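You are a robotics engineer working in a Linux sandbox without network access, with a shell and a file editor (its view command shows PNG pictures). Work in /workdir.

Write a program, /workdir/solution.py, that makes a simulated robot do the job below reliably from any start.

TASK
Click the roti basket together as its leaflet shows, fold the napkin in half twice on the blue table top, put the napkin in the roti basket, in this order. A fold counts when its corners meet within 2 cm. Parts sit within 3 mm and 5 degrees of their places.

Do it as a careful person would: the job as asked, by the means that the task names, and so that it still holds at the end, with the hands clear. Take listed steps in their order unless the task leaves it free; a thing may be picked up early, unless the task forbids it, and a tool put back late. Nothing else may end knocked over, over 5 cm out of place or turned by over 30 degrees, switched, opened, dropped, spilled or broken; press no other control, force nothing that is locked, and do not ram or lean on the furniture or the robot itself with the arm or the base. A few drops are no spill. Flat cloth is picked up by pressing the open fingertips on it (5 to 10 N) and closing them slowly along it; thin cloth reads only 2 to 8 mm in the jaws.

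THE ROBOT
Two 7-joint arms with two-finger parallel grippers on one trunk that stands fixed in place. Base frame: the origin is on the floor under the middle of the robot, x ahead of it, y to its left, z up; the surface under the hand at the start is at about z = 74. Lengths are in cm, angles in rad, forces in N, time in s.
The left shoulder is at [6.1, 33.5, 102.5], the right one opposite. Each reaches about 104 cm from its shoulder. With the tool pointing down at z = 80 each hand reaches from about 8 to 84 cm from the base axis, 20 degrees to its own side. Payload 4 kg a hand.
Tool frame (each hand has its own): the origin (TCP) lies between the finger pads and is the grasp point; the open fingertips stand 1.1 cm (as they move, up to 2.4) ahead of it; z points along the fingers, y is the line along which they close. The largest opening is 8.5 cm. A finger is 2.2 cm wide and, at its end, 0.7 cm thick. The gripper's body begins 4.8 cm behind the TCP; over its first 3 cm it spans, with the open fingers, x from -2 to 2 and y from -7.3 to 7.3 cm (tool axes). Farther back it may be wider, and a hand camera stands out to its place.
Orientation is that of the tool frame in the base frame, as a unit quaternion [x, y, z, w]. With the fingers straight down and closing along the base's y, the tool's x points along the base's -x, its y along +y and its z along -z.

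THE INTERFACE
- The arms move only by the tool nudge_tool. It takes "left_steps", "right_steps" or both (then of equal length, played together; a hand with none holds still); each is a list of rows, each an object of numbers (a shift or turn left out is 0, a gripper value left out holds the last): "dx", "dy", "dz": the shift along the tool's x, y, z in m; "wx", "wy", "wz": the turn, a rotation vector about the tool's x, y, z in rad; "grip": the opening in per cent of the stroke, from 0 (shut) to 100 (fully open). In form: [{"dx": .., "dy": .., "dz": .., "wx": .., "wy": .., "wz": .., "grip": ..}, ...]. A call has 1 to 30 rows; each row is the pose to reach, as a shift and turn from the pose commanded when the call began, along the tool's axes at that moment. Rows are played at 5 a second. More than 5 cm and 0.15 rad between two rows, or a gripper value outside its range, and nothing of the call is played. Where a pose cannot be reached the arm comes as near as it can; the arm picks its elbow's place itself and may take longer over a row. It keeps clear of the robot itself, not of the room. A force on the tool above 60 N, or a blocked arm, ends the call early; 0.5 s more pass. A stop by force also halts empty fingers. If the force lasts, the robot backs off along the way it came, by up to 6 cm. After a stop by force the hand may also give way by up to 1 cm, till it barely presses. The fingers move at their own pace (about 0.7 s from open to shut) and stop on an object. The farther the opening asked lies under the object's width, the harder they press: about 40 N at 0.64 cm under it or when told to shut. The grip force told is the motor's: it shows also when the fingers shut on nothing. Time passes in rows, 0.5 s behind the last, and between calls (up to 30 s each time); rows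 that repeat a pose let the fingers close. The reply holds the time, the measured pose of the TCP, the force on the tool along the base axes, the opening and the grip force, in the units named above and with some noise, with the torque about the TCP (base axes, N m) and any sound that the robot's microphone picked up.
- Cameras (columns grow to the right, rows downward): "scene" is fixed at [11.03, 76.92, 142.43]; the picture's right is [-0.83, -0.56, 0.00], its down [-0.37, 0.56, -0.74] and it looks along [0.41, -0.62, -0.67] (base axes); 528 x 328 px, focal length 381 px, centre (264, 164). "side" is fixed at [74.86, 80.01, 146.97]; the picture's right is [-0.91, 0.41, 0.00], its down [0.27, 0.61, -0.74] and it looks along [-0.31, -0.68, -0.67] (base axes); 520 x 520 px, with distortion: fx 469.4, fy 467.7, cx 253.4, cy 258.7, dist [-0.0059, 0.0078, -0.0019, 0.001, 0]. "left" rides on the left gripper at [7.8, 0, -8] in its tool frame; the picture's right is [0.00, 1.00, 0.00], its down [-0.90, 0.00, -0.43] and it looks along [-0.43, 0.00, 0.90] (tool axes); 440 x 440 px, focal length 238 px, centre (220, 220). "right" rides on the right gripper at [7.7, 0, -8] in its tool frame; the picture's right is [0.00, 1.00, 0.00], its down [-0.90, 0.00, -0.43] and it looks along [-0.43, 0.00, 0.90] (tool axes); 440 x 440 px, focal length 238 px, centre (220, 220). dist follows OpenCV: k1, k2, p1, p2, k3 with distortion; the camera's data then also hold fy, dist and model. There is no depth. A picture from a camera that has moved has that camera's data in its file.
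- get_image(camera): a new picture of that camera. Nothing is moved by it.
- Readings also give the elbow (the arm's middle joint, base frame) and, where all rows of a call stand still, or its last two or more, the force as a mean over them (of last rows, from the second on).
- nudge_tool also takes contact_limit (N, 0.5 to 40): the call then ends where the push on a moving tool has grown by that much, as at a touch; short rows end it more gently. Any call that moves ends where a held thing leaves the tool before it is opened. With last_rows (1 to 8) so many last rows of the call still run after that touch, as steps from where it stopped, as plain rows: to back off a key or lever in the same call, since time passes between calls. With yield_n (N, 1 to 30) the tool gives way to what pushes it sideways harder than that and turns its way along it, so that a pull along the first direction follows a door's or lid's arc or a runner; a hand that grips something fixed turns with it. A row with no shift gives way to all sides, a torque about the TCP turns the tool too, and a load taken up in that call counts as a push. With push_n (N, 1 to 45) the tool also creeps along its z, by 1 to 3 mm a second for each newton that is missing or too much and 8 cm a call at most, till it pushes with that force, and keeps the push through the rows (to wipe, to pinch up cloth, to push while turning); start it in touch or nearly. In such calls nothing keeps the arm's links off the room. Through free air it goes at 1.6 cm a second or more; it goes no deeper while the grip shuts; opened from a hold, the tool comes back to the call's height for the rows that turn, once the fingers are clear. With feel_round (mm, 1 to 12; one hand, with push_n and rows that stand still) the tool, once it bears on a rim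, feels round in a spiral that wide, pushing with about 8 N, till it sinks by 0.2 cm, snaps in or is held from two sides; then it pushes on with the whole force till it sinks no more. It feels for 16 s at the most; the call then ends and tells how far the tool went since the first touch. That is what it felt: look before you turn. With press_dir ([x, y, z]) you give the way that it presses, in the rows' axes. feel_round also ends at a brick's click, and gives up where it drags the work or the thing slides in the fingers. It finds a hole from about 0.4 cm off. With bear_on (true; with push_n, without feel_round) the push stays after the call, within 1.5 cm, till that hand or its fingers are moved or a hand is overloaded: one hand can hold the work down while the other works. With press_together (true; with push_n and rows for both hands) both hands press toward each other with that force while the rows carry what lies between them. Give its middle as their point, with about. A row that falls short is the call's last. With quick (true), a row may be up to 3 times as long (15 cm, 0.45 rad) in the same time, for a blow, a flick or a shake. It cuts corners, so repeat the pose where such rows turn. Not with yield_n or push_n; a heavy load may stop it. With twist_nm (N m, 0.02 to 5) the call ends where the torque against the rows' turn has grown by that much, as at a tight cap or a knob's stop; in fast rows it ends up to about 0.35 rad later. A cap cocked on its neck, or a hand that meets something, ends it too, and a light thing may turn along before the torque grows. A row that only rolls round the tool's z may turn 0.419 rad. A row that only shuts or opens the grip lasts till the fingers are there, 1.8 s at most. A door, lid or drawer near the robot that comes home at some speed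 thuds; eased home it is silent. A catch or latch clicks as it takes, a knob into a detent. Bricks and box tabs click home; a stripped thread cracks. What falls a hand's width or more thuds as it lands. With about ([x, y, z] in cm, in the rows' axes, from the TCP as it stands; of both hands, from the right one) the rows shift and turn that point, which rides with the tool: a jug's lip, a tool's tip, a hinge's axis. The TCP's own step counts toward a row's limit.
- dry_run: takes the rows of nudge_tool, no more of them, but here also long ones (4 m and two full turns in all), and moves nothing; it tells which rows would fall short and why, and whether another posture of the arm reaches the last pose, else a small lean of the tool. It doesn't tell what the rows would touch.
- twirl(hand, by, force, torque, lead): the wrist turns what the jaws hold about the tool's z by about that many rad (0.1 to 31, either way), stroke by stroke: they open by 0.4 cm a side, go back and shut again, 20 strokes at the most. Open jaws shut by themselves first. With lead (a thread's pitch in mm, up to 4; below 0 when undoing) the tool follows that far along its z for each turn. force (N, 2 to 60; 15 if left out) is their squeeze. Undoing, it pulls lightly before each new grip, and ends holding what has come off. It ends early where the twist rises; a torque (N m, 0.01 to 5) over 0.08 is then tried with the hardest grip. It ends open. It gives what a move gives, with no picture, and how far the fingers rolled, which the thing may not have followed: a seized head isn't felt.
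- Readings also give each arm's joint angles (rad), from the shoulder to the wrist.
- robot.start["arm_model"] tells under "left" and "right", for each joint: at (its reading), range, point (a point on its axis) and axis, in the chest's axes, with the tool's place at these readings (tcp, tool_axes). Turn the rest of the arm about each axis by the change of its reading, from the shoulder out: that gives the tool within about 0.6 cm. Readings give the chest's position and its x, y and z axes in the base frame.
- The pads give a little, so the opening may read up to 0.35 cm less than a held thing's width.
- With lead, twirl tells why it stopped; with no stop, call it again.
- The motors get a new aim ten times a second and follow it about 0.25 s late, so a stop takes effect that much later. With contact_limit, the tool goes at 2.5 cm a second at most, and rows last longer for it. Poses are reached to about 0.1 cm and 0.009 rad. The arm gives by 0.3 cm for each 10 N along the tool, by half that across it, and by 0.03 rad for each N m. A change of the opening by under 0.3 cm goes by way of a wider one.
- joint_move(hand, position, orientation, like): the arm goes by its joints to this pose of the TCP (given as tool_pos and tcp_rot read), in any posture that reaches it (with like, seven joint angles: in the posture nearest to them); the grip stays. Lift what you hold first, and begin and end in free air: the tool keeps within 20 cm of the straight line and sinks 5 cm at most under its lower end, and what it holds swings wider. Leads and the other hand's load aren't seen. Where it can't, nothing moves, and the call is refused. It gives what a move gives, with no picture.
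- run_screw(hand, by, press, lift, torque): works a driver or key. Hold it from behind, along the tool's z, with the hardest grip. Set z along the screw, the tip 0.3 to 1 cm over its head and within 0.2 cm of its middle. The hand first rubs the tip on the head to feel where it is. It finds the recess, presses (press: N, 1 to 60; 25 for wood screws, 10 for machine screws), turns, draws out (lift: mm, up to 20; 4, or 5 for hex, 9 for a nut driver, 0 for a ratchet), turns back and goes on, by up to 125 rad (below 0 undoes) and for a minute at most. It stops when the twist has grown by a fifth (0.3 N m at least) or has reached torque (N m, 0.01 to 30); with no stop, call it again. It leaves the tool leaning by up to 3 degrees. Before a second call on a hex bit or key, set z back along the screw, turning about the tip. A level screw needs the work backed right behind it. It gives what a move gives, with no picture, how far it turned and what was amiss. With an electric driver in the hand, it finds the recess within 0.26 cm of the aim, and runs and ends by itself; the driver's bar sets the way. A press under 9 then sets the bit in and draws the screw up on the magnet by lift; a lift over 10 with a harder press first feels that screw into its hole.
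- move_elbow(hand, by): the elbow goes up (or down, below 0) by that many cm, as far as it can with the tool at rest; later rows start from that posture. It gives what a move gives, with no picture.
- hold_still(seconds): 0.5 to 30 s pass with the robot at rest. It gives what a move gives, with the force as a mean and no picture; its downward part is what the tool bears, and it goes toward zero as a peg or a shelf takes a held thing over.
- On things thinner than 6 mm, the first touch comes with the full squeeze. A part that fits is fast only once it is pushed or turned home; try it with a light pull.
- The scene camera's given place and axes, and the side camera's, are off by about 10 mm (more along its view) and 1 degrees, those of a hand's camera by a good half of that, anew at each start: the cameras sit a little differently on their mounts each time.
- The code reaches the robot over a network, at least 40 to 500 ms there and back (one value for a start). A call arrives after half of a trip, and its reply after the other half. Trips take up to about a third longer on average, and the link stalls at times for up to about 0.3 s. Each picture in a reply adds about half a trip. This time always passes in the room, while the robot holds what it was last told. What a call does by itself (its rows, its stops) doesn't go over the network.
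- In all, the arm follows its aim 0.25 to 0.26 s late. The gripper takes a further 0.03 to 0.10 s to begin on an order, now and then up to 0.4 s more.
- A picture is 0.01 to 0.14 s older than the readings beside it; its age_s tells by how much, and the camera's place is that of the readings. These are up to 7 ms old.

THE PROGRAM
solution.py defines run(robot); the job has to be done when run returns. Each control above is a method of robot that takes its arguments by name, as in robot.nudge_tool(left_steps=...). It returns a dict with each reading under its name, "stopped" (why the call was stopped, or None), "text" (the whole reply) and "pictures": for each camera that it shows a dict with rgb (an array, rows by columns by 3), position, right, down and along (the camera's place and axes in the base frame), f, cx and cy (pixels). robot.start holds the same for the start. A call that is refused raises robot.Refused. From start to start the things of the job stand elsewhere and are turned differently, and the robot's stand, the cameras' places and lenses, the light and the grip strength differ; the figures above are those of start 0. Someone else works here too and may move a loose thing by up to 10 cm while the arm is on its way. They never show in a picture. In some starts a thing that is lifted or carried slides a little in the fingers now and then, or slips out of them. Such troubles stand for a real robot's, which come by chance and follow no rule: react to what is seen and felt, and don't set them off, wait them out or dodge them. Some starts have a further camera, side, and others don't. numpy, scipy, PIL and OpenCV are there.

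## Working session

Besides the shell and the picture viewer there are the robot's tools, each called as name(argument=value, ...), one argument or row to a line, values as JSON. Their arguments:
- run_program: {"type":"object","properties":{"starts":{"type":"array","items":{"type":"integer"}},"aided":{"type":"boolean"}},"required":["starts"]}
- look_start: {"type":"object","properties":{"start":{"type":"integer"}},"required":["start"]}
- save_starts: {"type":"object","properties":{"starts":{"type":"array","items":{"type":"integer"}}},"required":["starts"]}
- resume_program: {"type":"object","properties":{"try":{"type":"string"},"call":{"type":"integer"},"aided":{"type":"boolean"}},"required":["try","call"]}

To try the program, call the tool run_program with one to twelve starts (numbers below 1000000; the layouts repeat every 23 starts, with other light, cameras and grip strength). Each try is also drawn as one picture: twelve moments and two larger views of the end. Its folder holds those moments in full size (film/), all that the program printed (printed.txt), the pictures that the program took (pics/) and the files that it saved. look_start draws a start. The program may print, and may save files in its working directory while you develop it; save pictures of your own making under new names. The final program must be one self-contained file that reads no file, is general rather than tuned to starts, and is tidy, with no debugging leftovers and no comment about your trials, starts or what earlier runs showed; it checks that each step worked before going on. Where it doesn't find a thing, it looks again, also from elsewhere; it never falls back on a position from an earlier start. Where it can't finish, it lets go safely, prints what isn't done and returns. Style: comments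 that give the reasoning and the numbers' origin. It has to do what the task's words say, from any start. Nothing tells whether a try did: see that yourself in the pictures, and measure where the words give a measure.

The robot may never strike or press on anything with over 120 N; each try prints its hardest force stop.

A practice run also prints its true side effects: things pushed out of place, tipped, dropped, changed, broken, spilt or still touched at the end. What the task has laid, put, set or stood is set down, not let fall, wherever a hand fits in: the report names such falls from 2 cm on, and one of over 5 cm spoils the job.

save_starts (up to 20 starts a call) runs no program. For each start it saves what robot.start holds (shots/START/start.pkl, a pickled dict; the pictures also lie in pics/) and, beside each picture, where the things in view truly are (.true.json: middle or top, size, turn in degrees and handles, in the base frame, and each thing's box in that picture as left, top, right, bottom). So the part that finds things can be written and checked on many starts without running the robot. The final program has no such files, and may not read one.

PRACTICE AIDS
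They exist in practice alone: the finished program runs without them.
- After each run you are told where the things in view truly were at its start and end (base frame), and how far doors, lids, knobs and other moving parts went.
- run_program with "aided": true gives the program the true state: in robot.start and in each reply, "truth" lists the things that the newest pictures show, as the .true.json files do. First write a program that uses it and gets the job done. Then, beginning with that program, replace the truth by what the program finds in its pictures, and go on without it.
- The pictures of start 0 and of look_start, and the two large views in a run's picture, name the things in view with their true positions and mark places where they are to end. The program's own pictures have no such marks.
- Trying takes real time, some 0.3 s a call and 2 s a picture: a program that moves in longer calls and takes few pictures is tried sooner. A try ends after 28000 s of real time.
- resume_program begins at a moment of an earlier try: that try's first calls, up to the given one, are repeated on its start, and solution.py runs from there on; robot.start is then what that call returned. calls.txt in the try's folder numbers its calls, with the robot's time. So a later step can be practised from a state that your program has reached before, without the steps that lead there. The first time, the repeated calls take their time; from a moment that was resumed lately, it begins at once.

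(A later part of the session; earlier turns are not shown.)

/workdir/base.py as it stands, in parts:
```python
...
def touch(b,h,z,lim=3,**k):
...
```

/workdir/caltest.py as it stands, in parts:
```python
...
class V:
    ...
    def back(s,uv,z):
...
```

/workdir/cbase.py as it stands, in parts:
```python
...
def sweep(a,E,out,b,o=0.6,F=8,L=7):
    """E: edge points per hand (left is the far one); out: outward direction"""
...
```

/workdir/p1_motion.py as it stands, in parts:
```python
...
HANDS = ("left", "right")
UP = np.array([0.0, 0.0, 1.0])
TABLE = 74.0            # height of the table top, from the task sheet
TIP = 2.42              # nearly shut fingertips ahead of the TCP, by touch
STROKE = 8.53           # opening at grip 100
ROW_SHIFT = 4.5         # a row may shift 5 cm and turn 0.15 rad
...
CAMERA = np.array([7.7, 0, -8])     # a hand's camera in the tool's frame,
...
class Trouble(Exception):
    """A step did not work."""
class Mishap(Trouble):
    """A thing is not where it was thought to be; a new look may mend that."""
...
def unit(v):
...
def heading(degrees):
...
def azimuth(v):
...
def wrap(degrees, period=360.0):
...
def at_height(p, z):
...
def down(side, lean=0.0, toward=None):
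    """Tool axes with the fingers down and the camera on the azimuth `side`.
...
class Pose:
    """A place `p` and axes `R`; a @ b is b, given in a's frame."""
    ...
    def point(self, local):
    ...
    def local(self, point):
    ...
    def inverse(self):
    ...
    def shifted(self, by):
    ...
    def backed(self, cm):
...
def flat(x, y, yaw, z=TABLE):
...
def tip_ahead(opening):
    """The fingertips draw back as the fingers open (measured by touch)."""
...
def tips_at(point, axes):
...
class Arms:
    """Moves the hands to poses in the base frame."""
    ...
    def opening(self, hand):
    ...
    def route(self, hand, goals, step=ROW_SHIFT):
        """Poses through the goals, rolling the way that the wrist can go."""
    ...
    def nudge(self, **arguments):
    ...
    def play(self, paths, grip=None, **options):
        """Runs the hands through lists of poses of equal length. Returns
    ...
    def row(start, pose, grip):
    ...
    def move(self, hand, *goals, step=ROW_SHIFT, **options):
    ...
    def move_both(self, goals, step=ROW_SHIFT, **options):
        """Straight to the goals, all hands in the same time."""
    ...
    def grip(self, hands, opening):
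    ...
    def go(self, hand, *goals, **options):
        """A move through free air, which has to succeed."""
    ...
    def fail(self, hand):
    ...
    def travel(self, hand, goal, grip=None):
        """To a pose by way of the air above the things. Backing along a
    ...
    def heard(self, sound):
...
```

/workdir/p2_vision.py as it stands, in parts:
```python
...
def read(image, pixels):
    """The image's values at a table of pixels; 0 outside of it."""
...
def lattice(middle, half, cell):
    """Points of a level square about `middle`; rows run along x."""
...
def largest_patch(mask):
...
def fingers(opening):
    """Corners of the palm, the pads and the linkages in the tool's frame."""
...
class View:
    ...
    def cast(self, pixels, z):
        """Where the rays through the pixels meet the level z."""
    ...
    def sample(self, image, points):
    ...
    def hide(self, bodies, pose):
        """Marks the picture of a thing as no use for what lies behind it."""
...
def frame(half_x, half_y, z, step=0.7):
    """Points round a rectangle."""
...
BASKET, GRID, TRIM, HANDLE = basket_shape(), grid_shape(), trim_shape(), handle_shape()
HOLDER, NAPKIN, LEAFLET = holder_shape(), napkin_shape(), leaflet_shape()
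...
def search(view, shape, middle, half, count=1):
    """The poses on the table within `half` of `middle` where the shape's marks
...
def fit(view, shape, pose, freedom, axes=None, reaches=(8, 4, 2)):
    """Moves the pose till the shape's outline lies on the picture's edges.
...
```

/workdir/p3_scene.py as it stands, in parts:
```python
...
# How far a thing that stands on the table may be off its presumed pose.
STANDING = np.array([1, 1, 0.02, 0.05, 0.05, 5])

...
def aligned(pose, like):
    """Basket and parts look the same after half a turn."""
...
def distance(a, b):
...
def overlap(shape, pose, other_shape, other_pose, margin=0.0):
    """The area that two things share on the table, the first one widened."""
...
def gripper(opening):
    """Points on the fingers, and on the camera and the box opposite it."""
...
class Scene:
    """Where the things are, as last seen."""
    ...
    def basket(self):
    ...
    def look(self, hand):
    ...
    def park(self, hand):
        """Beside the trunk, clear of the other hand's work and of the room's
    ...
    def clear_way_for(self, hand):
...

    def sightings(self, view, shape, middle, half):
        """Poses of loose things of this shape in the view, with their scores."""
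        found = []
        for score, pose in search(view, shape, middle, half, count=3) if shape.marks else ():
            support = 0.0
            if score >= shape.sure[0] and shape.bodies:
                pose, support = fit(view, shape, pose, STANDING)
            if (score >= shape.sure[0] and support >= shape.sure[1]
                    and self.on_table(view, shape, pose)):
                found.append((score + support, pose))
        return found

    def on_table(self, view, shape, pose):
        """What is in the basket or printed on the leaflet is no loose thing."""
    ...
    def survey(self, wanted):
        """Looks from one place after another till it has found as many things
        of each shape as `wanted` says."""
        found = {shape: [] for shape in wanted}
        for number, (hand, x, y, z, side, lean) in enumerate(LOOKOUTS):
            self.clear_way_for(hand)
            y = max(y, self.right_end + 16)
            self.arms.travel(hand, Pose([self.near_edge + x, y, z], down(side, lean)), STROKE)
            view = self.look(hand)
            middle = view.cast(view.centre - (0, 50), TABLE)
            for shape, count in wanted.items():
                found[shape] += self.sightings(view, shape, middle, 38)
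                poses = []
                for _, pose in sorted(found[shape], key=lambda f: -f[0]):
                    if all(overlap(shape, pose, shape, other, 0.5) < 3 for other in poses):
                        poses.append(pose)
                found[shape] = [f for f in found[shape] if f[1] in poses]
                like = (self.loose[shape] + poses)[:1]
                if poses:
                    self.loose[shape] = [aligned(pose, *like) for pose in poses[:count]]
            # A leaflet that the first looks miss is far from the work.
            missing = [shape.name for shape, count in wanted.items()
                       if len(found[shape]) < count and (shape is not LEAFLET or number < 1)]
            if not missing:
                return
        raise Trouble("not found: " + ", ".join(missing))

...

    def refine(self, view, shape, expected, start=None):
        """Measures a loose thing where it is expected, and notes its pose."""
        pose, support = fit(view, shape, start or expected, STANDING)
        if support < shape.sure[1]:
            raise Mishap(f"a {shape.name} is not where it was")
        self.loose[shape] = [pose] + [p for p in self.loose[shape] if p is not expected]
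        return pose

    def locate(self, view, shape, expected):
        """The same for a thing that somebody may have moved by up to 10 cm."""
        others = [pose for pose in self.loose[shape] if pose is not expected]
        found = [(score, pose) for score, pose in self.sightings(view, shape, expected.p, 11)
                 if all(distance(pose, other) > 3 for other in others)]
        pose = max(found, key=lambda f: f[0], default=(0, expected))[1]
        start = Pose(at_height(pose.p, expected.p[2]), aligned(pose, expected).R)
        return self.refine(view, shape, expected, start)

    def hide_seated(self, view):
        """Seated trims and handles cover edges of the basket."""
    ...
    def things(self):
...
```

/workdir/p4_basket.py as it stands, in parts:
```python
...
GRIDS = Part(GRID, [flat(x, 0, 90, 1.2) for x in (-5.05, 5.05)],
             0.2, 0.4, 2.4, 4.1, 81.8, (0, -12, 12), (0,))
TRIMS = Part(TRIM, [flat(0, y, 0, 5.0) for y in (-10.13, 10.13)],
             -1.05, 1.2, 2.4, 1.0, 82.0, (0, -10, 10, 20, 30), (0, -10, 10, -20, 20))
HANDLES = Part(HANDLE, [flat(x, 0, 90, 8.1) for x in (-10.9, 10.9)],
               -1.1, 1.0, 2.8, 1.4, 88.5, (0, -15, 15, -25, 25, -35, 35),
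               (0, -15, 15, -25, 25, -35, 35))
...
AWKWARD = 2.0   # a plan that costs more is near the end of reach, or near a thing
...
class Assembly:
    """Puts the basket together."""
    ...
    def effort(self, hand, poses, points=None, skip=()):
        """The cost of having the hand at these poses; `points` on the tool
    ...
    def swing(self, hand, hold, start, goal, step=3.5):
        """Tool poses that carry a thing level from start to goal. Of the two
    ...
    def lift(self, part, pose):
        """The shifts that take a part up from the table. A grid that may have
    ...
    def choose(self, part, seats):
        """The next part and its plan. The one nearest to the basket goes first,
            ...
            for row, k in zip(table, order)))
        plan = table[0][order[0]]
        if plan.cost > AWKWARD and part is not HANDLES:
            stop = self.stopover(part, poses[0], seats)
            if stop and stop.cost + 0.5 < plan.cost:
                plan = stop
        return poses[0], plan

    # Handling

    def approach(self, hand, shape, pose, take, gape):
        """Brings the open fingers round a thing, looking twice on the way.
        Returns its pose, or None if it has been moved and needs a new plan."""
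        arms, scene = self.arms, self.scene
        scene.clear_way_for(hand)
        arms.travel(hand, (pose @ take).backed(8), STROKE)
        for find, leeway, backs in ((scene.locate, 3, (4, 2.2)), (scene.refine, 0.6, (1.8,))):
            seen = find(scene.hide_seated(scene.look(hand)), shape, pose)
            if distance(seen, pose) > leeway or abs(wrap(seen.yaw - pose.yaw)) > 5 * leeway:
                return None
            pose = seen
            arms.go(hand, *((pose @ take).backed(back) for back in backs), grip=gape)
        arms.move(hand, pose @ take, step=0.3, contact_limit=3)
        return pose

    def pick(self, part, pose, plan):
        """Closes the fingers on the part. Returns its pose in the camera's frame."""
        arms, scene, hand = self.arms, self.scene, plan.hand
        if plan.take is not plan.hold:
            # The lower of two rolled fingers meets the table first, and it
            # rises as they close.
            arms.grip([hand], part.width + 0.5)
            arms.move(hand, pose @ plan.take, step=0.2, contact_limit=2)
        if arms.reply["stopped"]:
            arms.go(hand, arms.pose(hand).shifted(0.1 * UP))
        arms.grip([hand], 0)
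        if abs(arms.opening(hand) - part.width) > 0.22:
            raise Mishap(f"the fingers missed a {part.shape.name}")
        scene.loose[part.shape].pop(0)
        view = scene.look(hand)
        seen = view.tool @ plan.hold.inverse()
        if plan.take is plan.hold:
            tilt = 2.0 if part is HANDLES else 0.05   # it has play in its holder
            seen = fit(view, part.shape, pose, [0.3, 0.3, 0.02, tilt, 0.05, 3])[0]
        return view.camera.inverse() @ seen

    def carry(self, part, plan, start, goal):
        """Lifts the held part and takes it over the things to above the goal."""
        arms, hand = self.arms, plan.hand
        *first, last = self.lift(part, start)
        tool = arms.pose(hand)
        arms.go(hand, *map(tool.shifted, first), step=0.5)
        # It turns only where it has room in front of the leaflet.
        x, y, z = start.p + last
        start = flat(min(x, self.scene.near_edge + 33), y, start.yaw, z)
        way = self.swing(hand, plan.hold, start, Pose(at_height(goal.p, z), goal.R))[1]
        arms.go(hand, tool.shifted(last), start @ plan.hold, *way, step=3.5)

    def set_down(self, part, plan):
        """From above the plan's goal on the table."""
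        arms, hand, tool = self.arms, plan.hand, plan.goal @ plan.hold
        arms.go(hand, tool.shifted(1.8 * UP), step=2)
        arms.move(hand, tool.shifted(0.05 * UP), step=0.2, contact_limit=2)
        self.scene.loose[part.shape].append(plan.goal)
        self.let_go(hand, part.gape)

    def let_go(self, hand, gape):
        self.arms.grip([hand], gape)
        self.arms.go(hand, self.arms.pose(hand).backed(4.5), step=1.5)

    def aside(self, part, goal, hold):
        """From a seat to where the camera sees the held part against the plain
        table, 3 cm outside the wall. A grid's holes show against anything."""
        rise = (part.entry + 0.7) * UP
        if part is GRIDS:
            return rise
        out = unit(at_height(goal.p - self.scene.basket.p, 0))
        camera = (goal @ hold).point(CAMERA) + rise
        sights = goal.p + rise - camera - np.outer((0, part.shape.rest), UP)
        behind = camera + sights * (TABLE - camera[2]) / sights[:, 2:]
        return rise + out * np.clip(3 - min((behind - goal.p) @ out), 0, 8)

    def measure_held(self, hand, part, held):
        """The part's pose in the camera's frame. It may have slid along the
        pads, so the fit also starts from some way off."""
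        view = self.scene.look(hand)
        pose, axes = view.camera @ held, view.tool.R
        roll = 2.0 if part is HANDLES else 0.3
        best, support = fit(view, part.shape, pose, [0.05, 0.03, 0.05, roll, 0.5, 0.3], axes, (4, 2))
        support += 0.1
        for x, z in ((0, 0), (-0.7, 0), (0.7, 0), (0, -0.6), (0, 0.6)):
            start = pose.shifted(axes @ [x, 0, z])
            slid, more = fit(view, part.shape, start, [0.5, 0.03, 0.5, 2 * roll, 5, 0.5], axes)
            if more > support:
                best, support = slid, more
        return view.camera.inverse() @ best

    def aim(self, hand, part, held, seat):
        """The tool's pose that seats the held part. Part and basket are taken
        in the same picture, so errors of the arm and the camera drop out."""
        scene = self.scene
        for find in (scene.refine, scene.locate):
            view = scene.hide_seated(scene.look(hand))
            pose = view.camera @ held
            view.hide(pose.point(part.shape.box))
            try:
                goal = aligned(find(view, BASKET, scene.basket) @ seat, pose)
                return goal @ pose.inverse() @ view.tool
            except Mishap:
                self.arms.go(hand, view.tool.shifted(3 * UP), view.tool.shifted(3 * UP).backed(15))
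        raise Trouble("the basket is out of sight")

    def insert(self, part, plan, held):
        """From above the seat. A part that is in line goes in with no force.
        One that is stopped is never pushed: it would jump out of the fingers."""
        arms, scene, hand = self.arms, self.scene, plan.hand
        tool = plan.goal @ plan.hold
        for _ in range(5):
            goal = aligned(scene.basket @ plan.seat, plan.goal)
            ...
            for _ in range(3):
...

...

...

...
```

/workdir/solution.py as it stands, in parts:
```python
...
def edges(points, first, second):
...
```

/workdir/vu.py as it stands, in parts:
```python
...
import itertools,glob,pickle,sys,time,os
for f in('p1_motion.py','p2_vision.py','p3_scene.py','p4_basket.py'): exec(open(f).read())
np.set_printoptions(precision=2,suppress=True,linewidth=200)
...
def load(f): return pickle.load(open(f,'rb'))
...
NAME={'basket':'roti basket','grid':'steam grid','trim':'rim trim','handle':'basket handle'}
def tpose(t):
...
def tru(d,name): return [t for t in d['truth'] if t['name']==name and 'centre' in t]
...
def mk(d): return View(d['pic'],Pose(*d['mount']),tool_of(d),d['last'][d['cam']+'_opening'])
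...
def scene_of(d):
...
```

View /workdir/v/a.png

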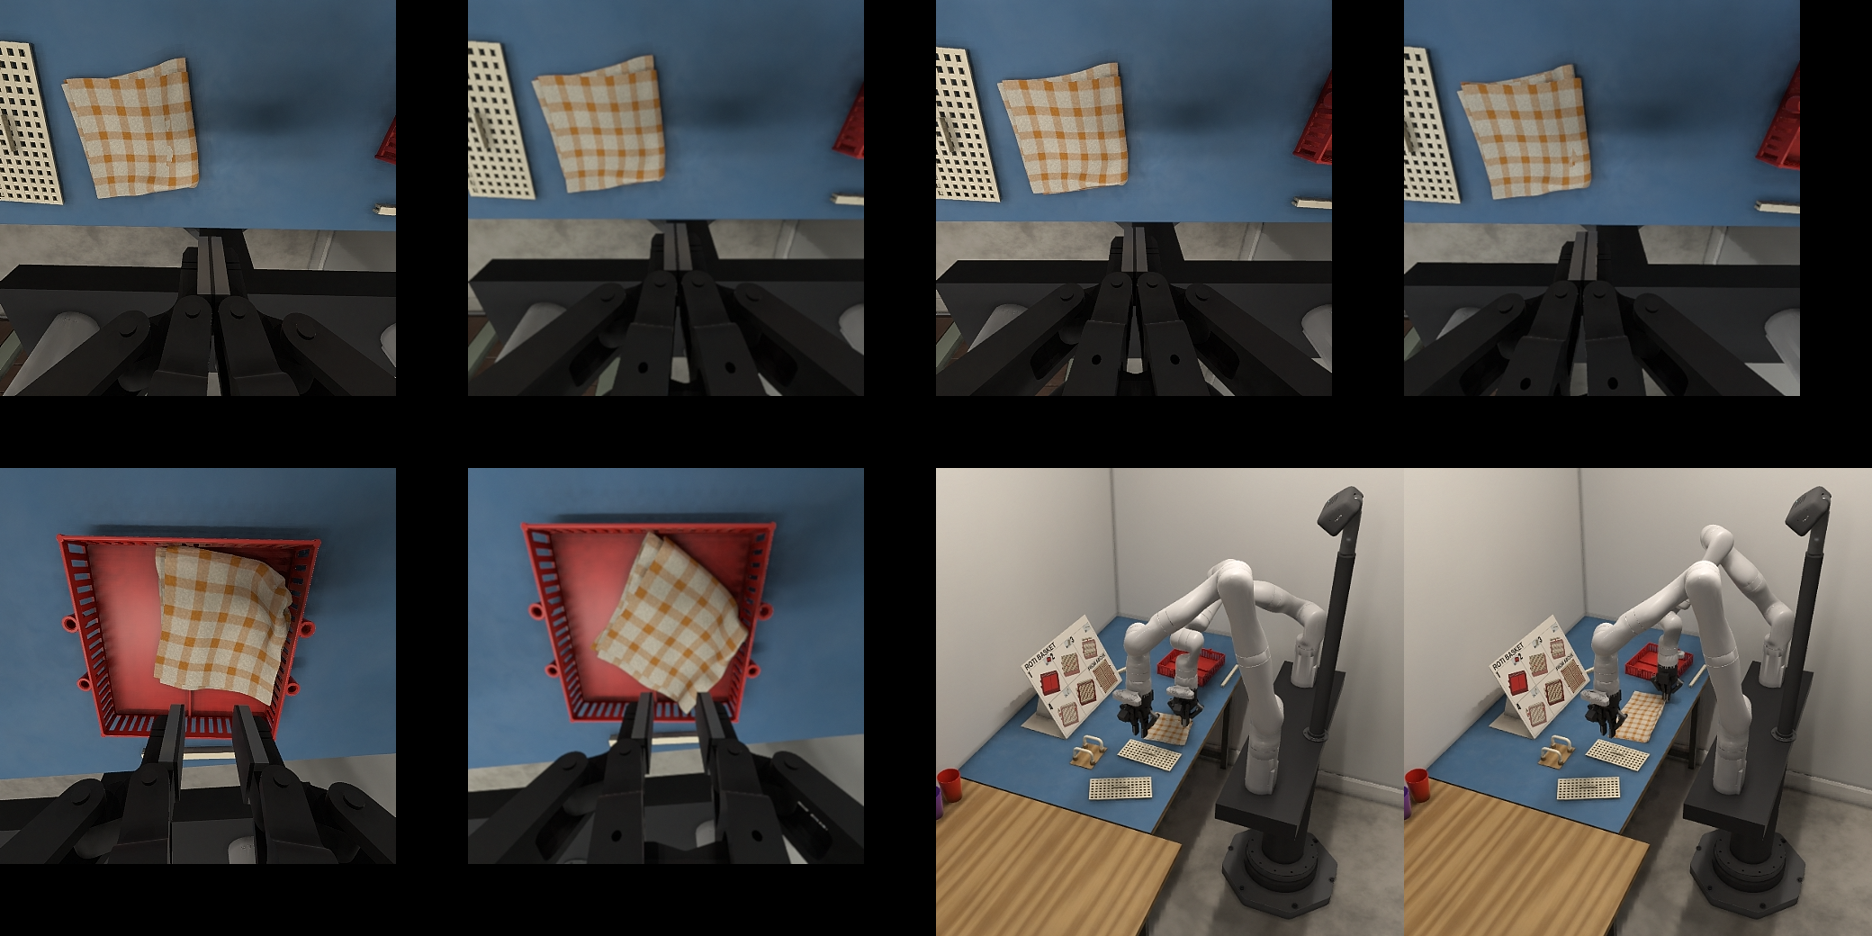

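```bash
cd /workdir && cp p3_scene.py old/p3_036.py && cp p4_basket.py old/p4_036.py && python - <<'E'
import re
s=open('p3_scene.py').read()
s=s.replace("STANDING = np.array([1, 1, 0.02, 0.05, 0.05, 5])","STANDING = np.array([1, 1, 0.05, 0.12, 0.12, 5])")
s=s.replace('''            y = max(y, self.right_end + 16)
            self.arms.travel(hand, Pose([self.near_edge + x, y, z], down(side, lean)), STROKE)
''','''            # Nearer than 44 cm the upper arm would lean back and could swing
            # into the wall; the hand then stays ahead and looks back.
            ahead = max(0, 44 - self.near_edge - x)
            place = [self.near_edge + x + ahead, max(y, self.right_end + 16), z]
            self.arms.travel(hand, Pose(place, down(side, lean - 1.2 * ahead)), STROKE)
''')
s=s.replace('''    def sightings(self''','''    def look_down(self, hand, point, height):
        """A view from straight above the point, which shows well over the fingers."""
        axes = down(0, 8)
        self.clear_way_for(hand)
        self.arms.travel(hand, Pose(point + height * UP - axes @ CAMERA, axes), STROKE)
        return self.look(hand)

    def sightings(self''')
s=s.replace('''        pose, support = fit(view, shape, start or expected, STANDING)
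''','''        start = start or expected
        pose, support = fit(view, shape, flat(*start.p[:2], start.yaw, TABLE + shape.rest), STANDING)
''')
s=s.replace('''        start = Pose(at_height(pose.p, expected.p[2]), aligned(pose, expected).R)
        return self.refine(view, shape, expected, start)
''','''        return self.refine(view, shape, expected, aligned(pose, expected))
''')
open('p3_scene.py','w').write(s)
E
cat > t25.py <<'E'
exec(open('vu.py').read())
# survey thresholds with the new outlines
for dn in sorted(glob.glob('runs/036_start*')):
    for f in sorted(glob.glob(dn+'/*survey*.pkl'))[1:3]:
        d=load(f); v=mk(d); mid=v.cast(v.centre-(0,50),TABLE); out=[]; sc=scene_of(d)
        for sh in (BASKET,GRID,TRIM):
            T=[tpose(t) for t in tru(d,NAME[sh.name])]
            for score,p in search(v,sh,mid,38,3):
                if score<sh.sure[0]-0.12: continue
                p,sup=fit(v,sh,p,STANDING); e=min([distance(p,t) for t in T]+[99])
                out.append(f"{sh.name[0]} {score:.2f}/{sup:.2f}{'+' if score>=sh.sure[0] and sup>=sh.sure[1] and sc.on_table(v,sh,p) else '-'} e{e:.1f}")
        print(f[9:],' | '.join(out))
E
time python t25.py; python - <<'E'
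import json,glob,numpy as np
for n in range(23):
    T=[t for f in glob.glob(f'/workdir/shots/{n}/pics/*.true.json') for t in json.load(open(f))['things']]
    c=np.array([t for t in T if t['name']=='napkin'][0]['own_corners']); v=c[1]-c[0]+c[2]-c[3]
    print(n,c.mean(0)[:2].round(),round(np.degrees(np.arctan2(v[1],v[0]))),end=' | ')
E
```

```text
start0/014_survey_r.pkl b 0.91/0.90+ e0.1 | b 0.51/0.06- e18.0 | b 0.49/0.05- e18.3 | t 0.99/0.87+ e0.2 | t 0.98/1.00+ e0.1
start0/015_survey_l.pkl g 0.93/0.61+ e0.1 | g 0.92/0.59+ e0.0 | t 0.66/0.48- e17.5 | t 0.64/0.58- e36.6
start10/014_survey_r.pkl b 0.71/0.90+ e0.1 | b 0.49/0.06- e18.3 | b 0.48/0.04- e17.7 | t 0.99/1.00+ e0.1 | t 0.97/1.00+ e0.1 | t 0.65/0.33- e45.7
start13/014_survey_r.pkl b 0.95/0.75+ e0.1 | b 0.51/0.02- e19.8 | b 0.49/0.18- e20.1 | g 0.53/0.15- e2.6 | t 0.96/1.00+ e0.1 | t 0.69/0.32- e8.8 | t 0.64/0.71- e30.7
start13/015_survey_l.pkl g 0.95/0.46+ e0.1 | g 0.88/0.46+ e0.1 | t 0.65/0.48- e30.7
start16/014_survey_r.pkl b 0.65/0.77+ e0.3 | b 0.50/0.06- e17.9 | b 0.50/0.17- e19.9 | t 0.92/1.00+ e0.2 | t 0.80/0.44- e5.3 | t 0.64/0.56- e30.0
start16/015_survey_l.pkl g 0.95/0.58+ e0.1 | g 0.92/0.62+ e0.2 | t 0.66/0.68- e80.9 | t 0.64/0.57- e42.2
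start18/014_survey_r.pkl b 1.08/0.68+ e0.1 | b 0.50/0.13- e10.9 | b 0.49/0.03- e17.2 | g 0.49/0.22- e5.1 | t 0.97/1.00+ e0.1 | t 0.91/0.57- e2.6
start18/015_survey_l.pkl g 0.88/0.52+ e0.1 | g 0.78/0.47+ e0.2 | t 0.64/0.37- e69.8
start19/014_survey_r.pkl b 0.79/0.84+ e0.2 | b 0.51/0.02- e20.1 | b 0.49/0.06- e18.1 | t 0.94/1.00+ e0.2 | t 0.93/0.96+ e0.2 | t 0.63/0.63- e27.5
start19/015_survey_l.pkl g 0.88/0.44+ e0.1 | g 0.87/0.45+ e0.0 | t 0.63/0.61- e27.9
start2/014_survey_r.pkl b 0.79/0.87+ e0.3 | b 0.50/0.07- e17.2 | b 0.49/0.06- e18.2 | t 0.98/1.00+ e0.1 | t 0.95/0.77+ e0.3
start2/015_survey_l.pkl g 0.89/0.50+ e0.2 | g 0.77/0.51+ e0.1
start3/014_survey_r.pkl b 0.78/0.92+ e0.1 | b 0.49/0.02- e16.4 | b 0.48/0.08- e18.8 | t 0.99/0.90+ e0.2 | t 0.81/0.45- e5.4
start3/015_survey_l.pkl b 0.66/0.01- e23.1 | g 0.95/0.84+ e0.1 | g 0.90/0.78+ e0.1 | t 0.92/0.59- e1.9 | t 0.87/0.82- e0.1 | t 0.68/0.46- e70.9
start4/014_survey_r.pkl b 0.87/0.93+ e0.1 | b 0.50/0.03- e19.6 | b 0.50/0.18- e20.0 | t 0.99/0.76+ e0.2 | t 0.98/1.00+ e0.1 | t 0.67/0.33- e45.1
start4/015_survey_l.pkl g 0.94/0.47+ e0.1 | g 0.94/0.49+ e0.1 | t 0.63/0.50- e31.7
start6/014_survey_r.pkl b 0.83/0.88+ e0.2 | b 0.50/0.18- e20.1 | b 0.50/0.13- e16.5 | t 1.00/1.00+ e0.1 | t 0.98/0.88+ e0.2 | t 0.66/0.33- e38.3
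start6/015_survey_l.pkl b 0.65/0.04- e21.2 | b 0.48/0.00- e17.1 | b 0.46/0.00- e18.7 | g 0.93/0.43+ e0.1 | g 0.93/0.40+ e0.1 | t 0.66/0.49- e17.9 | t 0.63/0.61- e35.2 | t 0.63/0.42- e7.5
start7/014_survey_r.pkl b 0.87/0.84+ e0.1 | b 0.51/0.06- e19.0 | b 0.49/0.05- e17.9 | t 0.98/0.99+ e0.1 | t 0.94/0.90+ e0.3
start7/015_survey_l.pkl g 0.93/0.43+ e0.1 | g 0.93/0.54+ e0.1 | t 0.65/0.25- e58.1
start9/014_survey_r.pkl b 1.15/0.82+ e0.2 | b 0.51/0.02- e19.8 | b 0.49/0.04- e17.9 | t 1.00/0.99+ e0.2 | t 0.91/0.57- e2.6
start9/015_survey_l.pkl g 0.93/0.50+ e0.0 | g 0.91/0.49+ e0.1 | t 0.91/0.99+ e0.4
0 [57. -3.] -87 | 1 [ 63. -13.] -88 | 2 [56.  2.] -87 | 3 [62.  7.] -87 | 4 [52. -8.] -87 | 5 [52.  7.] -87 | 6 [66.  6.] -88 | 7 [54. -5.] -92 | 8 [56. -6.] -86 | 9 [62. -8.] -87 | 10 [47. -3.] -87 | 11 [ 57. -10.] -85 | 12 [52. -8.] -87 | 13 [ 62. -13.] -87 | 14 [57. -3.] -87 | 15 [52. -1.] -87 | 16 [54. -2.] -95 | 17 [62. -8.] -87 | 18 [47. -8.] -87 | 19 [57. -8.] -87 | 20 [47.  2.] -87 | 21 [47. -8.] -87 | 22 [57. -3.] -87 | 
real	1m2.168s
user	0m59.609s
sys	0m1.456s
```

```bash
cd /workdir && python - <<'E'
s=open('p4_basket.py').read()
a=s.index('    # Handling')
s=s[:a]+'''    # Handling

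    def approach(self, hand, shape, pose, take, gape):
        """Brings the open fingers round a thing, looking twice on the way.
        Returns its pose, or None if it has been moved and needs a new plan."""
        arms, scene = self.arms, self.scene
        scene.clear_way_for(hand)
        arms.travel(hand, (pose @ take).backed(8), STROKE)
        for find, leeway, backs in ((scene.locate, 3, (4, 2.2)), (scene.refine, 0.6, (1.8,))):
            seen = find(scene.hide_seated(scene.look(hand)), shape, pose)
            if distance(seen, pose) > leeway or abs(wrap(seen.yaw - pose.yaw)) > 5 * leeway:
                return None
            pose = seen
            if not arms.move(hand, *((pose @ take).backed(back) for back in backs),
                             step=1, grip=gape, contact_limit=6):
                break
        else:
            arms.move(hand, pose @ take, step=0.3, contact_limit=3)
        if np.linalg.norm(arms.pose(hand).p - (pose @ take).p) > 0.6:
            raise Mishap(f"the fingers were stopped short of a {shape.name}")
        return pose

    def close_on(self, hand, shape, width):
        self.arms.grip([hand], 0)
        if abs(self.arms.opening(hand) - width) > 0.22:
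            raise Mishap(f"the fingers missed a {shape.name}")

    def pick(self, part, pose, plan):
        """Closes the fingers on the part. Returns its pose in the camera's frame."""
        arms, scene, hand = self.arms, self.scene, plan.hand
        if plan.take is not plan.hold:
            # The lower of two rolled fingers meets the table first, and it
            # rises as they close.
            arms.grip([hand], part.width + 0.5)
            arms.move(hand, pose @ plan.take, step=0.2, contact_limit=2)
        if arms.reply["stopped"]:
            arms.go(hand, arms.pose(hand).shifted(0.1 * UP))
        self.close_on(hand, part.shape, part.width)
        scene.loose[part.shape].pop(0)
        view = scene.look(hand)
        seen = view.tool @ plan.hold.inverse()
        if plan.take is plan.hold:
            tilt = 2.0 if part is HANDLES else 0.1   # it has play in its holder
            seen = fit(view, part.shape, pose, [0.3, 0.3, 0.03, tilt, 0.1, 3])[0]
        return view.camera.inverse() @ seen

    def carry(self, part, plan, start, goal):
        """Lifts the held part and takes it over the things to above the goal."""
        arms, hand = self.arms, plan.hand
        *first, last = self.lift(part, start)
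        tool = arms.pose(hand)
        arms.go(hand, *map(tool.shifted, first), step=0.5)
        # It turns only where it has room in front of the leaflet.
        x, y, z = start.p + last
        start = flat(min(x, self.scene.near_edge + 33), y, start.yaw, z)
        way = self.swing(hand, plan.hold, start, Pose(at_height(goal.p, z), goal.R))[1]
        arms.go(hand, tool.shifted(last), start @ plan.hold, *way, step=3.5)

    def set_down(self, part, plan):
        """From above the plan's goal on the table."""
        arms, hand, tool = self.arms, plan.hand, plan.goal @ plan.hold
        arms.go(hand, tool.shifted(1.8 * UP), step=2)
        arms.move(hand, tool.shifted(0.05 * UP), step=0.2, contact_limit=2)
        self.scene.loose[part.shape].append(plan.goal)
        self.let_go(hand, part.gape)

    def let_go(self, hand, gape):
        self.arms.grip([hand], gape)
        self.arms.go(hand, self.arms.pose(hand).backed(4.5), step=1.5)

    def aside(self, part, goal, hold):
        """From a seat to where the camera sees the held part against the plain
        table, 3 cm outside the wall. A grid's holes show against anything; it
        comes down nearer to the middle, where only its ends are near a wall."""
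        rise = (part.entry + 0.7) * UP
        out = unit(at_height(goal.p - self.scene.basket.p, 0))
        if part is GRIDS:
            return rise - 0.5 * out
        camera = (goal @ hold).point(CAMERA) + rise
        sights = goal.p + rise - camera - np.outer((0, part.shape.rest), UP)
        behind = camera + sights * (TABLE - camera[2]) / sights[:, 2:]
        return rise + out * np.clip(3 - min((behind - goal.p) @ out), 0, 8)

    def measure_held(self, view, part, guesses, margin):
        """The part's pose in the camera's frame. It may have slid along the pads,
        but that is believed only if the support is then better by `margin`."""
        axes, fits = view.tool.R, []
        roll = 2.0 if part is HANDLES else 0.3   # a round bar rolls in the pads
        for held in guesses:
            pose, support = fit(view, part.shape, view.camera @ held,
                                [0.05, 0.03, 0.05, roll, 0.5, 0.3], axes, (4, 2))
            fits.append((support + margin, pose))
        for x, z in ((0, 0), (-0.7, 0), (0.7, 0), (0, -0.6), (0, 0.6)):
            start = (view.camera @ guesses[-1]).shifted(axes @ [x, 0, z])
            fits.append(fit(view, part.shape, start, [0.5, 0.03, 0.5, 2 * roll, 5, 0.5], axes)[::-1])
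        return view.camera.inverse() @ max(fits, key=lambda f: f[0])[1]

    def aim(self, view, part, held, seat, find):
        """The tool's pose that seats the held part. Part and basket are taken
        in the same picture, so errors of the arm and the camera drop out."""
        scene, pose = self.scene, view.camera @ held
        scene.hide_seated(view).hide(part.shape.bodies, pose)
        goal = aligned(find(view, BASKET, scene.basket) @ seat, pose)
        return goal @ pose.inverse() @ view.tool

    def insert(self, part, plan, held):
        """From above the seat; measures anew after each try that is blocked."""
        arms, scene, hand = self.arms, self.scene, plan.hand
        guesses = [held]
        for attempt in range(8):
            goal = aligned(scene.basket @ plan.seat, plan.goal)
            aside = self.aside(part, goal, plan.hold)
            arms.go(hand, (goal @ plan.hold).shifted(aside), step=2)
            view = scene.look(hand)
            held = self.measure_held(view, part, guesses, 0.04 if attempt % 2 else 0.15)
            guesses = [guesses[0], held]
            try:
                tool = self.aim(view, part, held, plan.seat, scene.refine)
                over = aside if part is GRIDS else (part.entry + 0.6) * UP
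                arms.go(hand, tool.shifted(over), step=2)
                # A trim or handle now hides the wall that it is to go on.
                find = scene.refine if part is GRIDS else scene.confirm
                tool = self.aim(scene.look(hand), part, held, plan.seat, find)
            except Mishap:
                if arms.reply["stopped"]:
                    raise
                arms.go(hand, view.tool.shifted(3 * UP), view.tool.shifted(3 * UP).backed(15))
                self.aim(scene.look(hand), part, held, plan.seat, scene.locate)
                continue
            out = unit(at_height(goal.p - scene.basket.p, 0))
            if self.seat(hand, part, tool, over, out, attempt):
                scene.seated.append((part.shape, plan.seat))
                return self.let_go(hand, part.gape)
            back = at_height(over, 0.3)
            arms.go(hand, arms.pose(hand).shifted(back), tool.shifted(over), step=0.4)
        raise Trouble(f"a {part.shape.name} does not go into its place")

    def seat(self, hand, part, tool, over, out, attempt):
        """Lowers the part by touch. Returns whether it is home."""
        arms = self.arms

        def lower(*shifts, limit=3):
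            if not arms.move(hand, *map(tool.shifted, shifts), step=0.17, contact_limit=limit):
                if "left the tool" in (arms.reply["stopped"] or ""):
                    arms.fail(hand)
            return arms.pose(hand).p[2] - tool.p[2]

        if part is GRIDS:
            # Between the wall and the rib in the middle it has only 0.3 cm of
            # play, so it is laid against the wall first; the basket may slide.
            if lower(over - 0.2 * UP, at_height(over, 1.0)) > 1.3:
                return False
            arms.go(hand, tool.shifted(0.8 * UP + 0.45 * out), step=0.25)
            return lower(0.7 * UP + 0.35 * out, -0.1 * UP + 0.35 * out) < 0.2
        short = lower(over - 0.2 * UP, -0.1 * UP)
        for force in (8, 14):
            if arms.heard("snap") or short > 0.4:
                break
            arms.nudge(**{hand + "_steps": [{}] * 8}, push_n=force,
                       press_dir=(-UP @ tool.R).tolist())
        return arms.heard("snap")

    def install(self, part):
        """Brings both parts of a kind to their seats."""
        scene = self.scene
        for _ in range(12):
            taken = [seat for _, seat in scene.seated]
            seats = [seat for seat in part.seats if seat not in taken]
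            if not seats:
                return
            pose, plan = self.choose(part, seats)
            if plan.cost > 2.5 * AWKWARD and overlap(part.shape, pose, BASKET, scene.basket, 4):
                self.move_basket(self.spot_with_room())
                continue
            if plan.cost > 6 * AWKWARD:
                raise Trouble(f"a {part.shape.name} is out of reach")
            try:
                pose = self.approach(plan.hand, part.shape, pose, plan.take, part.gape)
                if pose is None:
                    continue
                held = self.pick(part, pose, plan)
                if plan.seat:
                    aside = self.aside(part, plan.goal, plan.hold)
                    self.carry(part, plan, pose, plan.goal.shifted(aside))
                    self.insert(part, plan, held)
                else:
                    self.carry(part, plan, pose, plan.goal)
                    self.set_down(part, plan)
            except Mishap as mishap:
                print(f"{mishap}; looking again")
                self.let_go(plan.hand, part.gape)
                scene.survey({BASKET: 1, part.shape: len(seats)})
        raise Trouble(f"the {part.shape.name}s could not be put in")

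    def spot_with_room(self):
        """A place near the basket's that leaves room for fingers all round it."""
        scene = self.scene

        def crowding(spot):
            x, y, _ = spot.point(BASKET.box).min(0)
            cost = 50 * (max(0, scene.near_edge + 1 - x) + max(0, scene.right_end + 4 - y))
            for shape, pose in scene.things():
                if pose in scene.loose[shape] and shape is not BASKET:
                    cost += 20 * overlap(shape, pose, BASKET, spot, 1)
                    cost += overlap(shape, pose, BASKET, spot, 5) * (shape is not NAPKIN)
            return cost + distance(spot, scene.basket)

        return min((scene.basket.shifted(cm * heading(way))
                    for cm in (4, 7) for way in range(0, 360, 30)), key=crowding)

    def move_basket(self, goal):
        """The right hand takes the basket by the middle of a wall with sockets,
        0.5 cm over the grids, and carries it just clear of the table."""
        arms, scene, hand = self.arms, self.scene, "right"
        for _ in range(5):
            options = []
            for wall, side, lean, flip in itertools.product(
                    (-10.1, 10.1), (90, -90), (0, 12, -12), (0, 180)):
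                hold = tips_at([wall, 0, 1.7 + abs(lean) / 50], down(side, lean))
                end = goal @ flat(0, 0, flip, 0)
                cost = self.effort(hand, [scene.basket @ hold], gripper(3.2), (BASKET, GRID, TRIM))
                cost += self.swing(hand, hold, scene.basket, end, 12)[0] + abs(lean) / 20
                options.append((cost + (flip > 0) * 9 * (goal.R == scene.basket.R).all(), hold, end))
            _, hold, end = min(options, key=lambda option: option[0])
            try:
                start = self.approach(hand, BASKET, scene.basket, hold, 3.2)
                if start is None:
                    continue
                self.close_on(hand, BASKET, 0.3)
                # It turns 3 cm farther from the napkin, which its corners would sweep.
                berth = 3 * (abs(wrap(end.yaw - start.yaw)) > 15)
                wide = end.shifted([0, -berth, 1.4])
                away = start.shifted([0, min(0, wide.p[1] - start.p[1]) * (berth > 0), 1.4])
                arms.go(hand, start.shifted(1.4 * UP) @ hold, step=0.4)
                arms.go(hand, away @ hold, *self.swing(hand, hold, away, wide, 2)[1],
                        end.shifted(1.4 * UP) @ hold, step=2)
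                arms.move(hand, end @ hold, step=0.3, contact_limit=6)
                scene.loose[BASKET] = [end]
                self.let_go(hand, 3.2)
                arms.go(hand, (end @ hold).backed(9), grip=STROKE)
                if distance(scene.locate(scene.hide_seated(scene.look(hand)), BASKET, end), end) < 2:
                    return
            except Mishap as mishap:
                print(f"{mishap}; looking again")
                self.let_go(hand, 3.2)
                scene.survey({BASKET: 1})
        raise Trouble("the basket could not be moved")
'''
open('p4_basket.py','w').write(s)
s=open('p3_scene.py').read()
s=s.replace('''    def refine(self, view, shape, expected, start=None):''','''    def confirm(self, view, shape, expected):
        """Checks a thing that has just been measured; what is left to correct is
        the error of one short move of the arm."""
        pose, support = fit(view, shape, expected, [0.05, 0.05, 0.02, 0.05, 0.05, 0.25], reaches=(4, 2))
        if support < 0.6 * shape.sure[1]:
            raise Mishap(f"a {shape.name} is not where it was")
        return pose

    def refine(self, view, shape, expected, start=None):''')
open('p3_scene.py','w').write(s)
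E
cat > p5_cloth.py <<'E'


# --------------------------------------------------------------------- cloth

# The napkin is folded square to the robot: first toward it, then to its left.
NEAR, LEFT = heading(180), heading(90)
INSET = 3.0     # the hands pinch this far inside the napkin's edges
BITE = 4.2      # cloth between the fingertips; under 3.8 cm it may not buckle


def polyline(knots, steps):
    """Points along straight lines through the knots, the first left out, with
    no number changing by more than its step."""
    knots = np.array(knots, float)
    return np.vstack([np.linspace(a, b, 2 + int(max(abs(b - a) / steps)))[1:]
                      for a, b in zip(knots, knots[1:])])


def cloth_points(view, middle, half, z):
    """The piece of cloth in the square about `middle`, as points on level z."""
    points = lattice(at_height(middle, z), half, 0.1)
    seen = view.sample(view.colour["tan"] + view.colour["pale"], points) > 0.5
    seen = cv2.morphologyEx(seen.astype(np.uint8), cv2.MORPH_OPEN, np.ones((3, 3)))
    # A plain pale thing next to the cloth has no orange checks near it.
    checks = (view.sample(view.colour["tan"], points) > 0.5).astype(np.uint8)
    near_checks = cv2.dilate(cv2.erode(checks, np.ones((3, 3))), np.ones((41, 41)))
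    points = points[largest_patch(seen & near_checks > 0)]
    if len(points) < 8000:
        raise Mishap("the napkin is not where it was")
    return points


def outermost(points, way):
    return points[np.argmax(points @ way)]


class Folding:
    """Folds the napkin and puts it in the basket. Limp cloth slips off when it
    is held by its edges, so it is always held by a crease."""

    def __init__(self, scene):
        self.scene, self.arms = scene, scene.arms

    def pinch(self, tools, width, force, drift=(0, 0, 0)):
        """Sets the open fingertips on the cloth and closes them slowly along it.
        The tool shifts by `drift`, in its axes, for each cm that they close."""
        arms = self.arms
        for height, step in ((5, ROW_SHIFT), (0.8, 1.5)):
            goals = {hand: tool.shifted(height * UP) for hand, tool in tools.items()}
            if not arms.move_both(goals, step, grip=width):
                arms.fail(" or the ".join(tools))
        arms.nudge(**{hand + "_steps": [{}] * 8 for hand in tools}, push_n=force)
        widths = np.r_[width, width, np.linspace(width, 0, int(width / 0.34)), 0, 0, 0]
        # The fingers follow their orders about one row late.
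        rows = [arms.row(flat(0, 0, 0, 0), flat(0, 0, 0, 0).shifted((width - was) * np.array(drift)), now)
                for was, now in zip(widths, widths[1:])]
        arms.nudge(**{hand + "_steps": rows for hand in tools}, push_n=force)
        self.check_hold(tools)

    def check_hold(self, hands):
        """A crease reads 0.15 cm or more in the fingers."""
        if any(self.arms.opening(hand) < 0.1 for hand in hands):
            raise Mishap("the fingers have no hold of the napkin")

    def carry(self, paths):
        if not self.arms.play(paths):
            self.arms.fail(" or the ".join(paths))
        self.check_hold(paths)

    def middle_line(self):
        """The middles of the flat napkin's left and right edges."""
        scene = self.scene
        square = scene.loose[NAPKIN][0]
        view = scene.look_down("right", square.p, 36)
        square = max(search(view, NAPKIN, square.p, 11))[1]
        points = cloth_points(view, square.p, 18, square.p[2])
        scene.loose[NAPKIN] = [square]
        yaw = wrap(square.yaw, 90)
        corners = [outermost(points, heading(yaw + way)) for way in (45, 135, 225, 315)]
        sides = np.linalg.norm(corners - np.roll(corners, 1, 0), axis=1)
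        if abs(sides - 2 * NAPKIN.half[0]).max() > 2.5:
            raise Trouble("the napkin does not lie flat")
        return np.mean(corners[:2], 0), np.mean(corners[2:], 0)

    def fold_once(self, crease):
        """Both hands pinch the middle line and lift it till the halves hang side
        by side, then draw them down flat, with the crease's middle at `crease`.
        The right hand keeps its hold; returns how far from the middle that is."""
        arms = self.arms
        left, right = self.middle_line()
        middle, across = (left + right) / 2, unit(left - right)
        half = np.linalg.norm(left - right) / 2 - INSET

        def tools(point, yaw, half):
            return {hand: tips_at(point + half * heading(yaw + side), down(yaw + side))
                    for hand, side in zip(HANDS, (0, 180))}

        for hand in HANDS[::-1]:
            arms.travel(hand, tools(middle + 9 * UP, azimuth(across), half)[hand], BITE)
        self.pinch(tools(middle, azimuth(across), half), BITE, 7)
        # Half the napkin hangs 13 cm from the fingers; 21 cm lays it out straight.
        hanging = at_height(crease - 21 * NEAR, middle[2] + 17)
        risen = at_height(middle + 0.77 * (hanging - middle), hanging[2])
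        knots = [(*middle, azimuth(across)), (*risen, 90), (*hanging, 90)]
        for way in (polyline(knots, (1.2, 1.2, 1.2, 3)),
                    polyline([knots[-1], (*crease[:2], middle[2] + 0.6, 90)], 0.85)):
            poses = [tools(knot[:3], knot[3], half - 0.1) for knot in way]
            self.carry({hand: [pose[hand] for pose in poses] for hand in HANDS})
        tool = arms.pose("left")
        arms.play({"left": [tool] * 3}, grip=2.1)
        arms.go("left", tool.shifted(3 * NEAR + 2.5 * UP), step=0.7)
        arms.go("left", tool.shifted(3 * NEAR + 10 * UP), step=2)
        self.scene.park("left")
        return half

    def fold_again(self, crease, half):
        """The right hand takes its end of the crease in a half circle to the
        other end, round the far side. The half that it leads rolls over in a
        cone, so both layers stay held."""
        arms, hand = self.arms, "right"

        def on_circle(angle, z):
            # The crease rises from the table by about 1.6 cm with no more length.
            radius = np.sqrt(half ** 2 - max(0, z - 1.6) ** 2)
            return tips_at(crease + radius * heading(angle - 90) + z * UP, down(angle - 90))

        knots = [(0, 0.7), (15, 4), (45, 6), (135, 6), (164, 4), (179, 1.6)]
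        self.carry({hand: [on_circle(*knot) for knot in polyline(knots, (6, 1.5))]})
        end = on_circle(*knots[-1])

        def beside(near, z):
            return end.shifted(near * NEAR + (z - 1.6) * UP)

        arms.play({hand: [end] * 2}, grip=1.5)
        arms.go(hand, beside(0.5, 3), beside(1, 6), step=0.8)
        # The pinched ridge stands up and holds the top layer back. Shut fingers
        # press it over and draw it a little toward the robot.
        arms.go(hand, beside(-1, 5), grip=0)
        arms.go(hand, beside(-0.5, 2.5), beside(1.3, 1.0), step=0.6)
        arms.nudge(right_steps=[{}] * 8, push_n=3)
        arms.move(hand, arms.pose(hand).shifted(1.2 * NEAR), step=0.21, push_n=2)
        arms.go(hand, arms.pose(hand).shifted(6 * UP), step=1.5)

    def fold(self, crease):
        self.fold_again(crease, self.fold_once(crease))
        self.scene.loose[NAPKIN] = [flat(*(crease + 7 * (LEFT - NEAR))[:2], 0)]

    def scoop(self, corner, inward):
        """Takes all layers by the closed corner. One finger pins them, while the
        other one, which is lower, comes in along the table from 1 cm outside."""
        lean = 10
        axes = down(azimuth(inward) - 90, lean, azimuth(inward))
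        sine, cosine = np.sin(np.radians(lean)), np.cos(np.radians(lean))
        width, across = (BITE + 1) / cosine, cosine * inward + sine * UP
        tips = at_height(corner - inward, TABLE + 0.7 * sine) + width / 2 * across
        drift = (0, (cosine ** 2 - 0.5) * (across @ axes[:, 1]), 0.1)
        tool = Pose(tips, axes).backed(tip_ahead(width))
        self.arms.travel("right", tool.shifted(7 * UP), width)
        self.pinch({"right": tool.shifted(0.4 * UP)}, width, 6, drift)
        return lean

    def put_in(self):
        """Draws the napkin by its closed corner over the rim. The layers would
        fan out if it hung free or went round a bend, so it trails straight
        behind the hand, 30 degrees askew to fit in the basket."""
        arms, scene, hand = self.arms, self.scene, "right"
        scene.locate(scene.hide_seated(scene.look_down(hand, scene.basket.p, 30)), BASKET, scene.basket)
        middle, inward = scene.loose[NAPKIN][0].p, unit(LEFT - NEAR)
        points = cloth_points(scene.look_down(hand, middle, 28), middle, 14, TABLE + 0.4)
        lean = self.scoop(outermost(points, -inward), inward)
        start = at_height(arms.pose(hand).point([0, 0, TIP]), TABLE)
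        first, last = azimuth(inward), 120 + wrap(scene.basket.yaw, 180)

        def tool(point, z, trail=last, lean=0):
            return tips_at(point + z * UP, down(trail - 90, lean, trail))

        def before(cm):
            return at_height(scene.basket.p, TABLE) + cm * heading(last)

        # 9.5 cm up, the cloth clears the trim and its end still drags.
        self.carry({hand: arms.route(hand, [
            tool(start - inward, 2.5, first, lean),
            tool((start + before(17)) / 2, 7.5, (first + 2 * last) / 3, lean / 2),
            tool(before(17), 9), tool(before(12), 9.5)], 1.2)})
        end = tool(before(-8), 3.7)
        self.carry({hand: arms.route(hand, [tool(before(3), 9.5), tool(before(-4.5), 6), end], 1.1)})
        arms.play({hand: [end] * 2}, grip=2.5)
        arms.go(hand, end.backed(3), tool(before(-3), 16), step=1)
        points = cloth_points(scene.look_down(hand, scene.basket.p, 30), scene.basket.p, 22, TABLE + 3)
        if abs(scene.basket.local(points)[:, :2]).max() > 11.5:
            raise Trouble("the napkin hangs over the basket's rim")
E
cat > p6_main.py <<'E'


# ----------------------------------------------------------------------- job

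def places(scene):
    """Where the middle of the napkin's first crease is to lie: near the table's
    edge and clear of the holder. And the basket's place: beside the flat
    napkin, in line with the way that the folded one is drawn."""
    napkin = scene.loose[NAPKIN][0]
    x, y = max(39, scene.near_edge + 6.5), min(8, scene.loose[HOLDER][0].p[1] - 19)
    basket_y = min(y - 34, napkin.point(NAPKIN.box)[:, 1].min() - 13.5)
    return np.array([x, y, TABLE]), flat(x + 0.34 * (y - basket_y), basket_y, -7)


def withdraw(scene):
    """Sets down whatever the hands hold, and takes them clear."""
    arms = scene.arms
    for hand in HANDS:
        try:
            if 0.1 < arms.opening(hand) < 1.4:
                tool = arms.pose(hand)
                arms.move(hand, Pose(at_height(tool.p, TABLE + TIP), tool.R), step=0.4, contact_limit=2)
                arms.grip([hand], 2.5)
                arms.move(hand, arms.pose(hand).backed(5), step=1.5)
            if scene.right_end is not None:
                scene.park(hand)
        except (Trouble, arms.robot.Refused) as trouble:
            print(trouble)


def run(robot):
    scene = Scene(Arms(robot))
    assembly, folding = Assembly(scene), Folding(scene)
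    steps = [("finding the things", scene.first_look),
             ("the grids", lambda: assembly.install(GRIDS)),
             ("the trims", lambda: assembly.install(TRIMS)),
             ("setting the basket ready", lambda: assembly.move_basket(places(scene)[1])),
             ("the handles", lambda: assembly.install(HANDLES)),
             ("folding the napkin", lambda: folding.fold(places(scene)[0])),
             ("putting the napkin in the basket", folding.put_in)]
    try:
        while steps:
            steps[0][1]()
            steps.pop(0)
    except (Trouble, robot.Refused) as trouble:
        print(f"Stopped, as {trouble}. Not done: {', '.join(name for name, _ in steps)}.")
    withdraw(scene)
E
cat mock.py | head -50
```

```text
"""Plays solution.py against a fake robot that only moves, and reports the worst strain."""
import pickle,sys,os,numpy as np
from scipy.spatial.transform import Rotation as Rot
src=open('solution.py').read(); G={}; exec(src,G)
class R:
    def __init__(s,n):
        s.start=pickle.load(open(f'shots/{n}/start.pkl','rb')); s.r=dict(s.start); s.r.update(stopped=None,text=''); s.a=G['Arms'](s); s.n=0; s.worst={}
    def chk(s,h,P):
        st=s.a.strain(h,P)
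        if st>s.worst.get((s.n,h),(0.75,))[0]: s.worst[s.n,h]=(round(st,2),P.p,np.array(s.a.posture(h,P)))
    def put(s,h,P): s.r[h+'_tool_pos']=P.p.tolist(); s.r[h+'_tcp_rot']=Rot.from_matrix(P.R).as_quat().tolist(); q=list(s.r[h+'_joint angles']); q[6]=np.radians(s.a.posture(h,P)[2])*s.a.roll_sign[h]; s.r[h+'_joint angles']=q
    def nudge_tool(s,**k):
        s.n+=1; s.a.reply=s.r
        for h in('left','right'):
            if h+'_steps' in k:
                P0=s.a.pose(h); assert len(k[h+'_steps'])<=30,'rows'; Q=P0
                for row in k[h+'_steps']:
                    P=P0@G['Pose']([100*row.get(x,0) for x in('dx','dy','dz')],Rot.from_rotvec([row.get(x,0) for x in('wx','wy','wz')]).as_matrix()); s.chk(h,P)
                    assert np.linalg.norm(P.p-Q.p)<5 and Rot.from_matrix(Q.R.T@P.R).magnitude()<0.15,'step'; Q=P
                s.put(h,P)
        return dict(s.r)
    def joint_move(s,hand,position,orientation,like):
        s.n+=1; P=G['Pose'](position,Rot.from_quat(orientation).as_matrix()); s.chk(hand,P); s.put(hand,P); return dict(s.r)
r=R(int(sys.argv[1])); st=eval(sys.argv[3])
def nap(a,name=None,cam=None):
    c=np.array(st.get(name,st[None]),float); a.truth=[dict(name='napkin',centre=0,corners=st.get('K'))]; return c
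G['nap']=nap; G['say']=lambda *a:None; G['shot']=lambda *a:None
G['main'](r,int(sys.argv[2]))
for k,v in r.worst.items(): print(k,*v)
```

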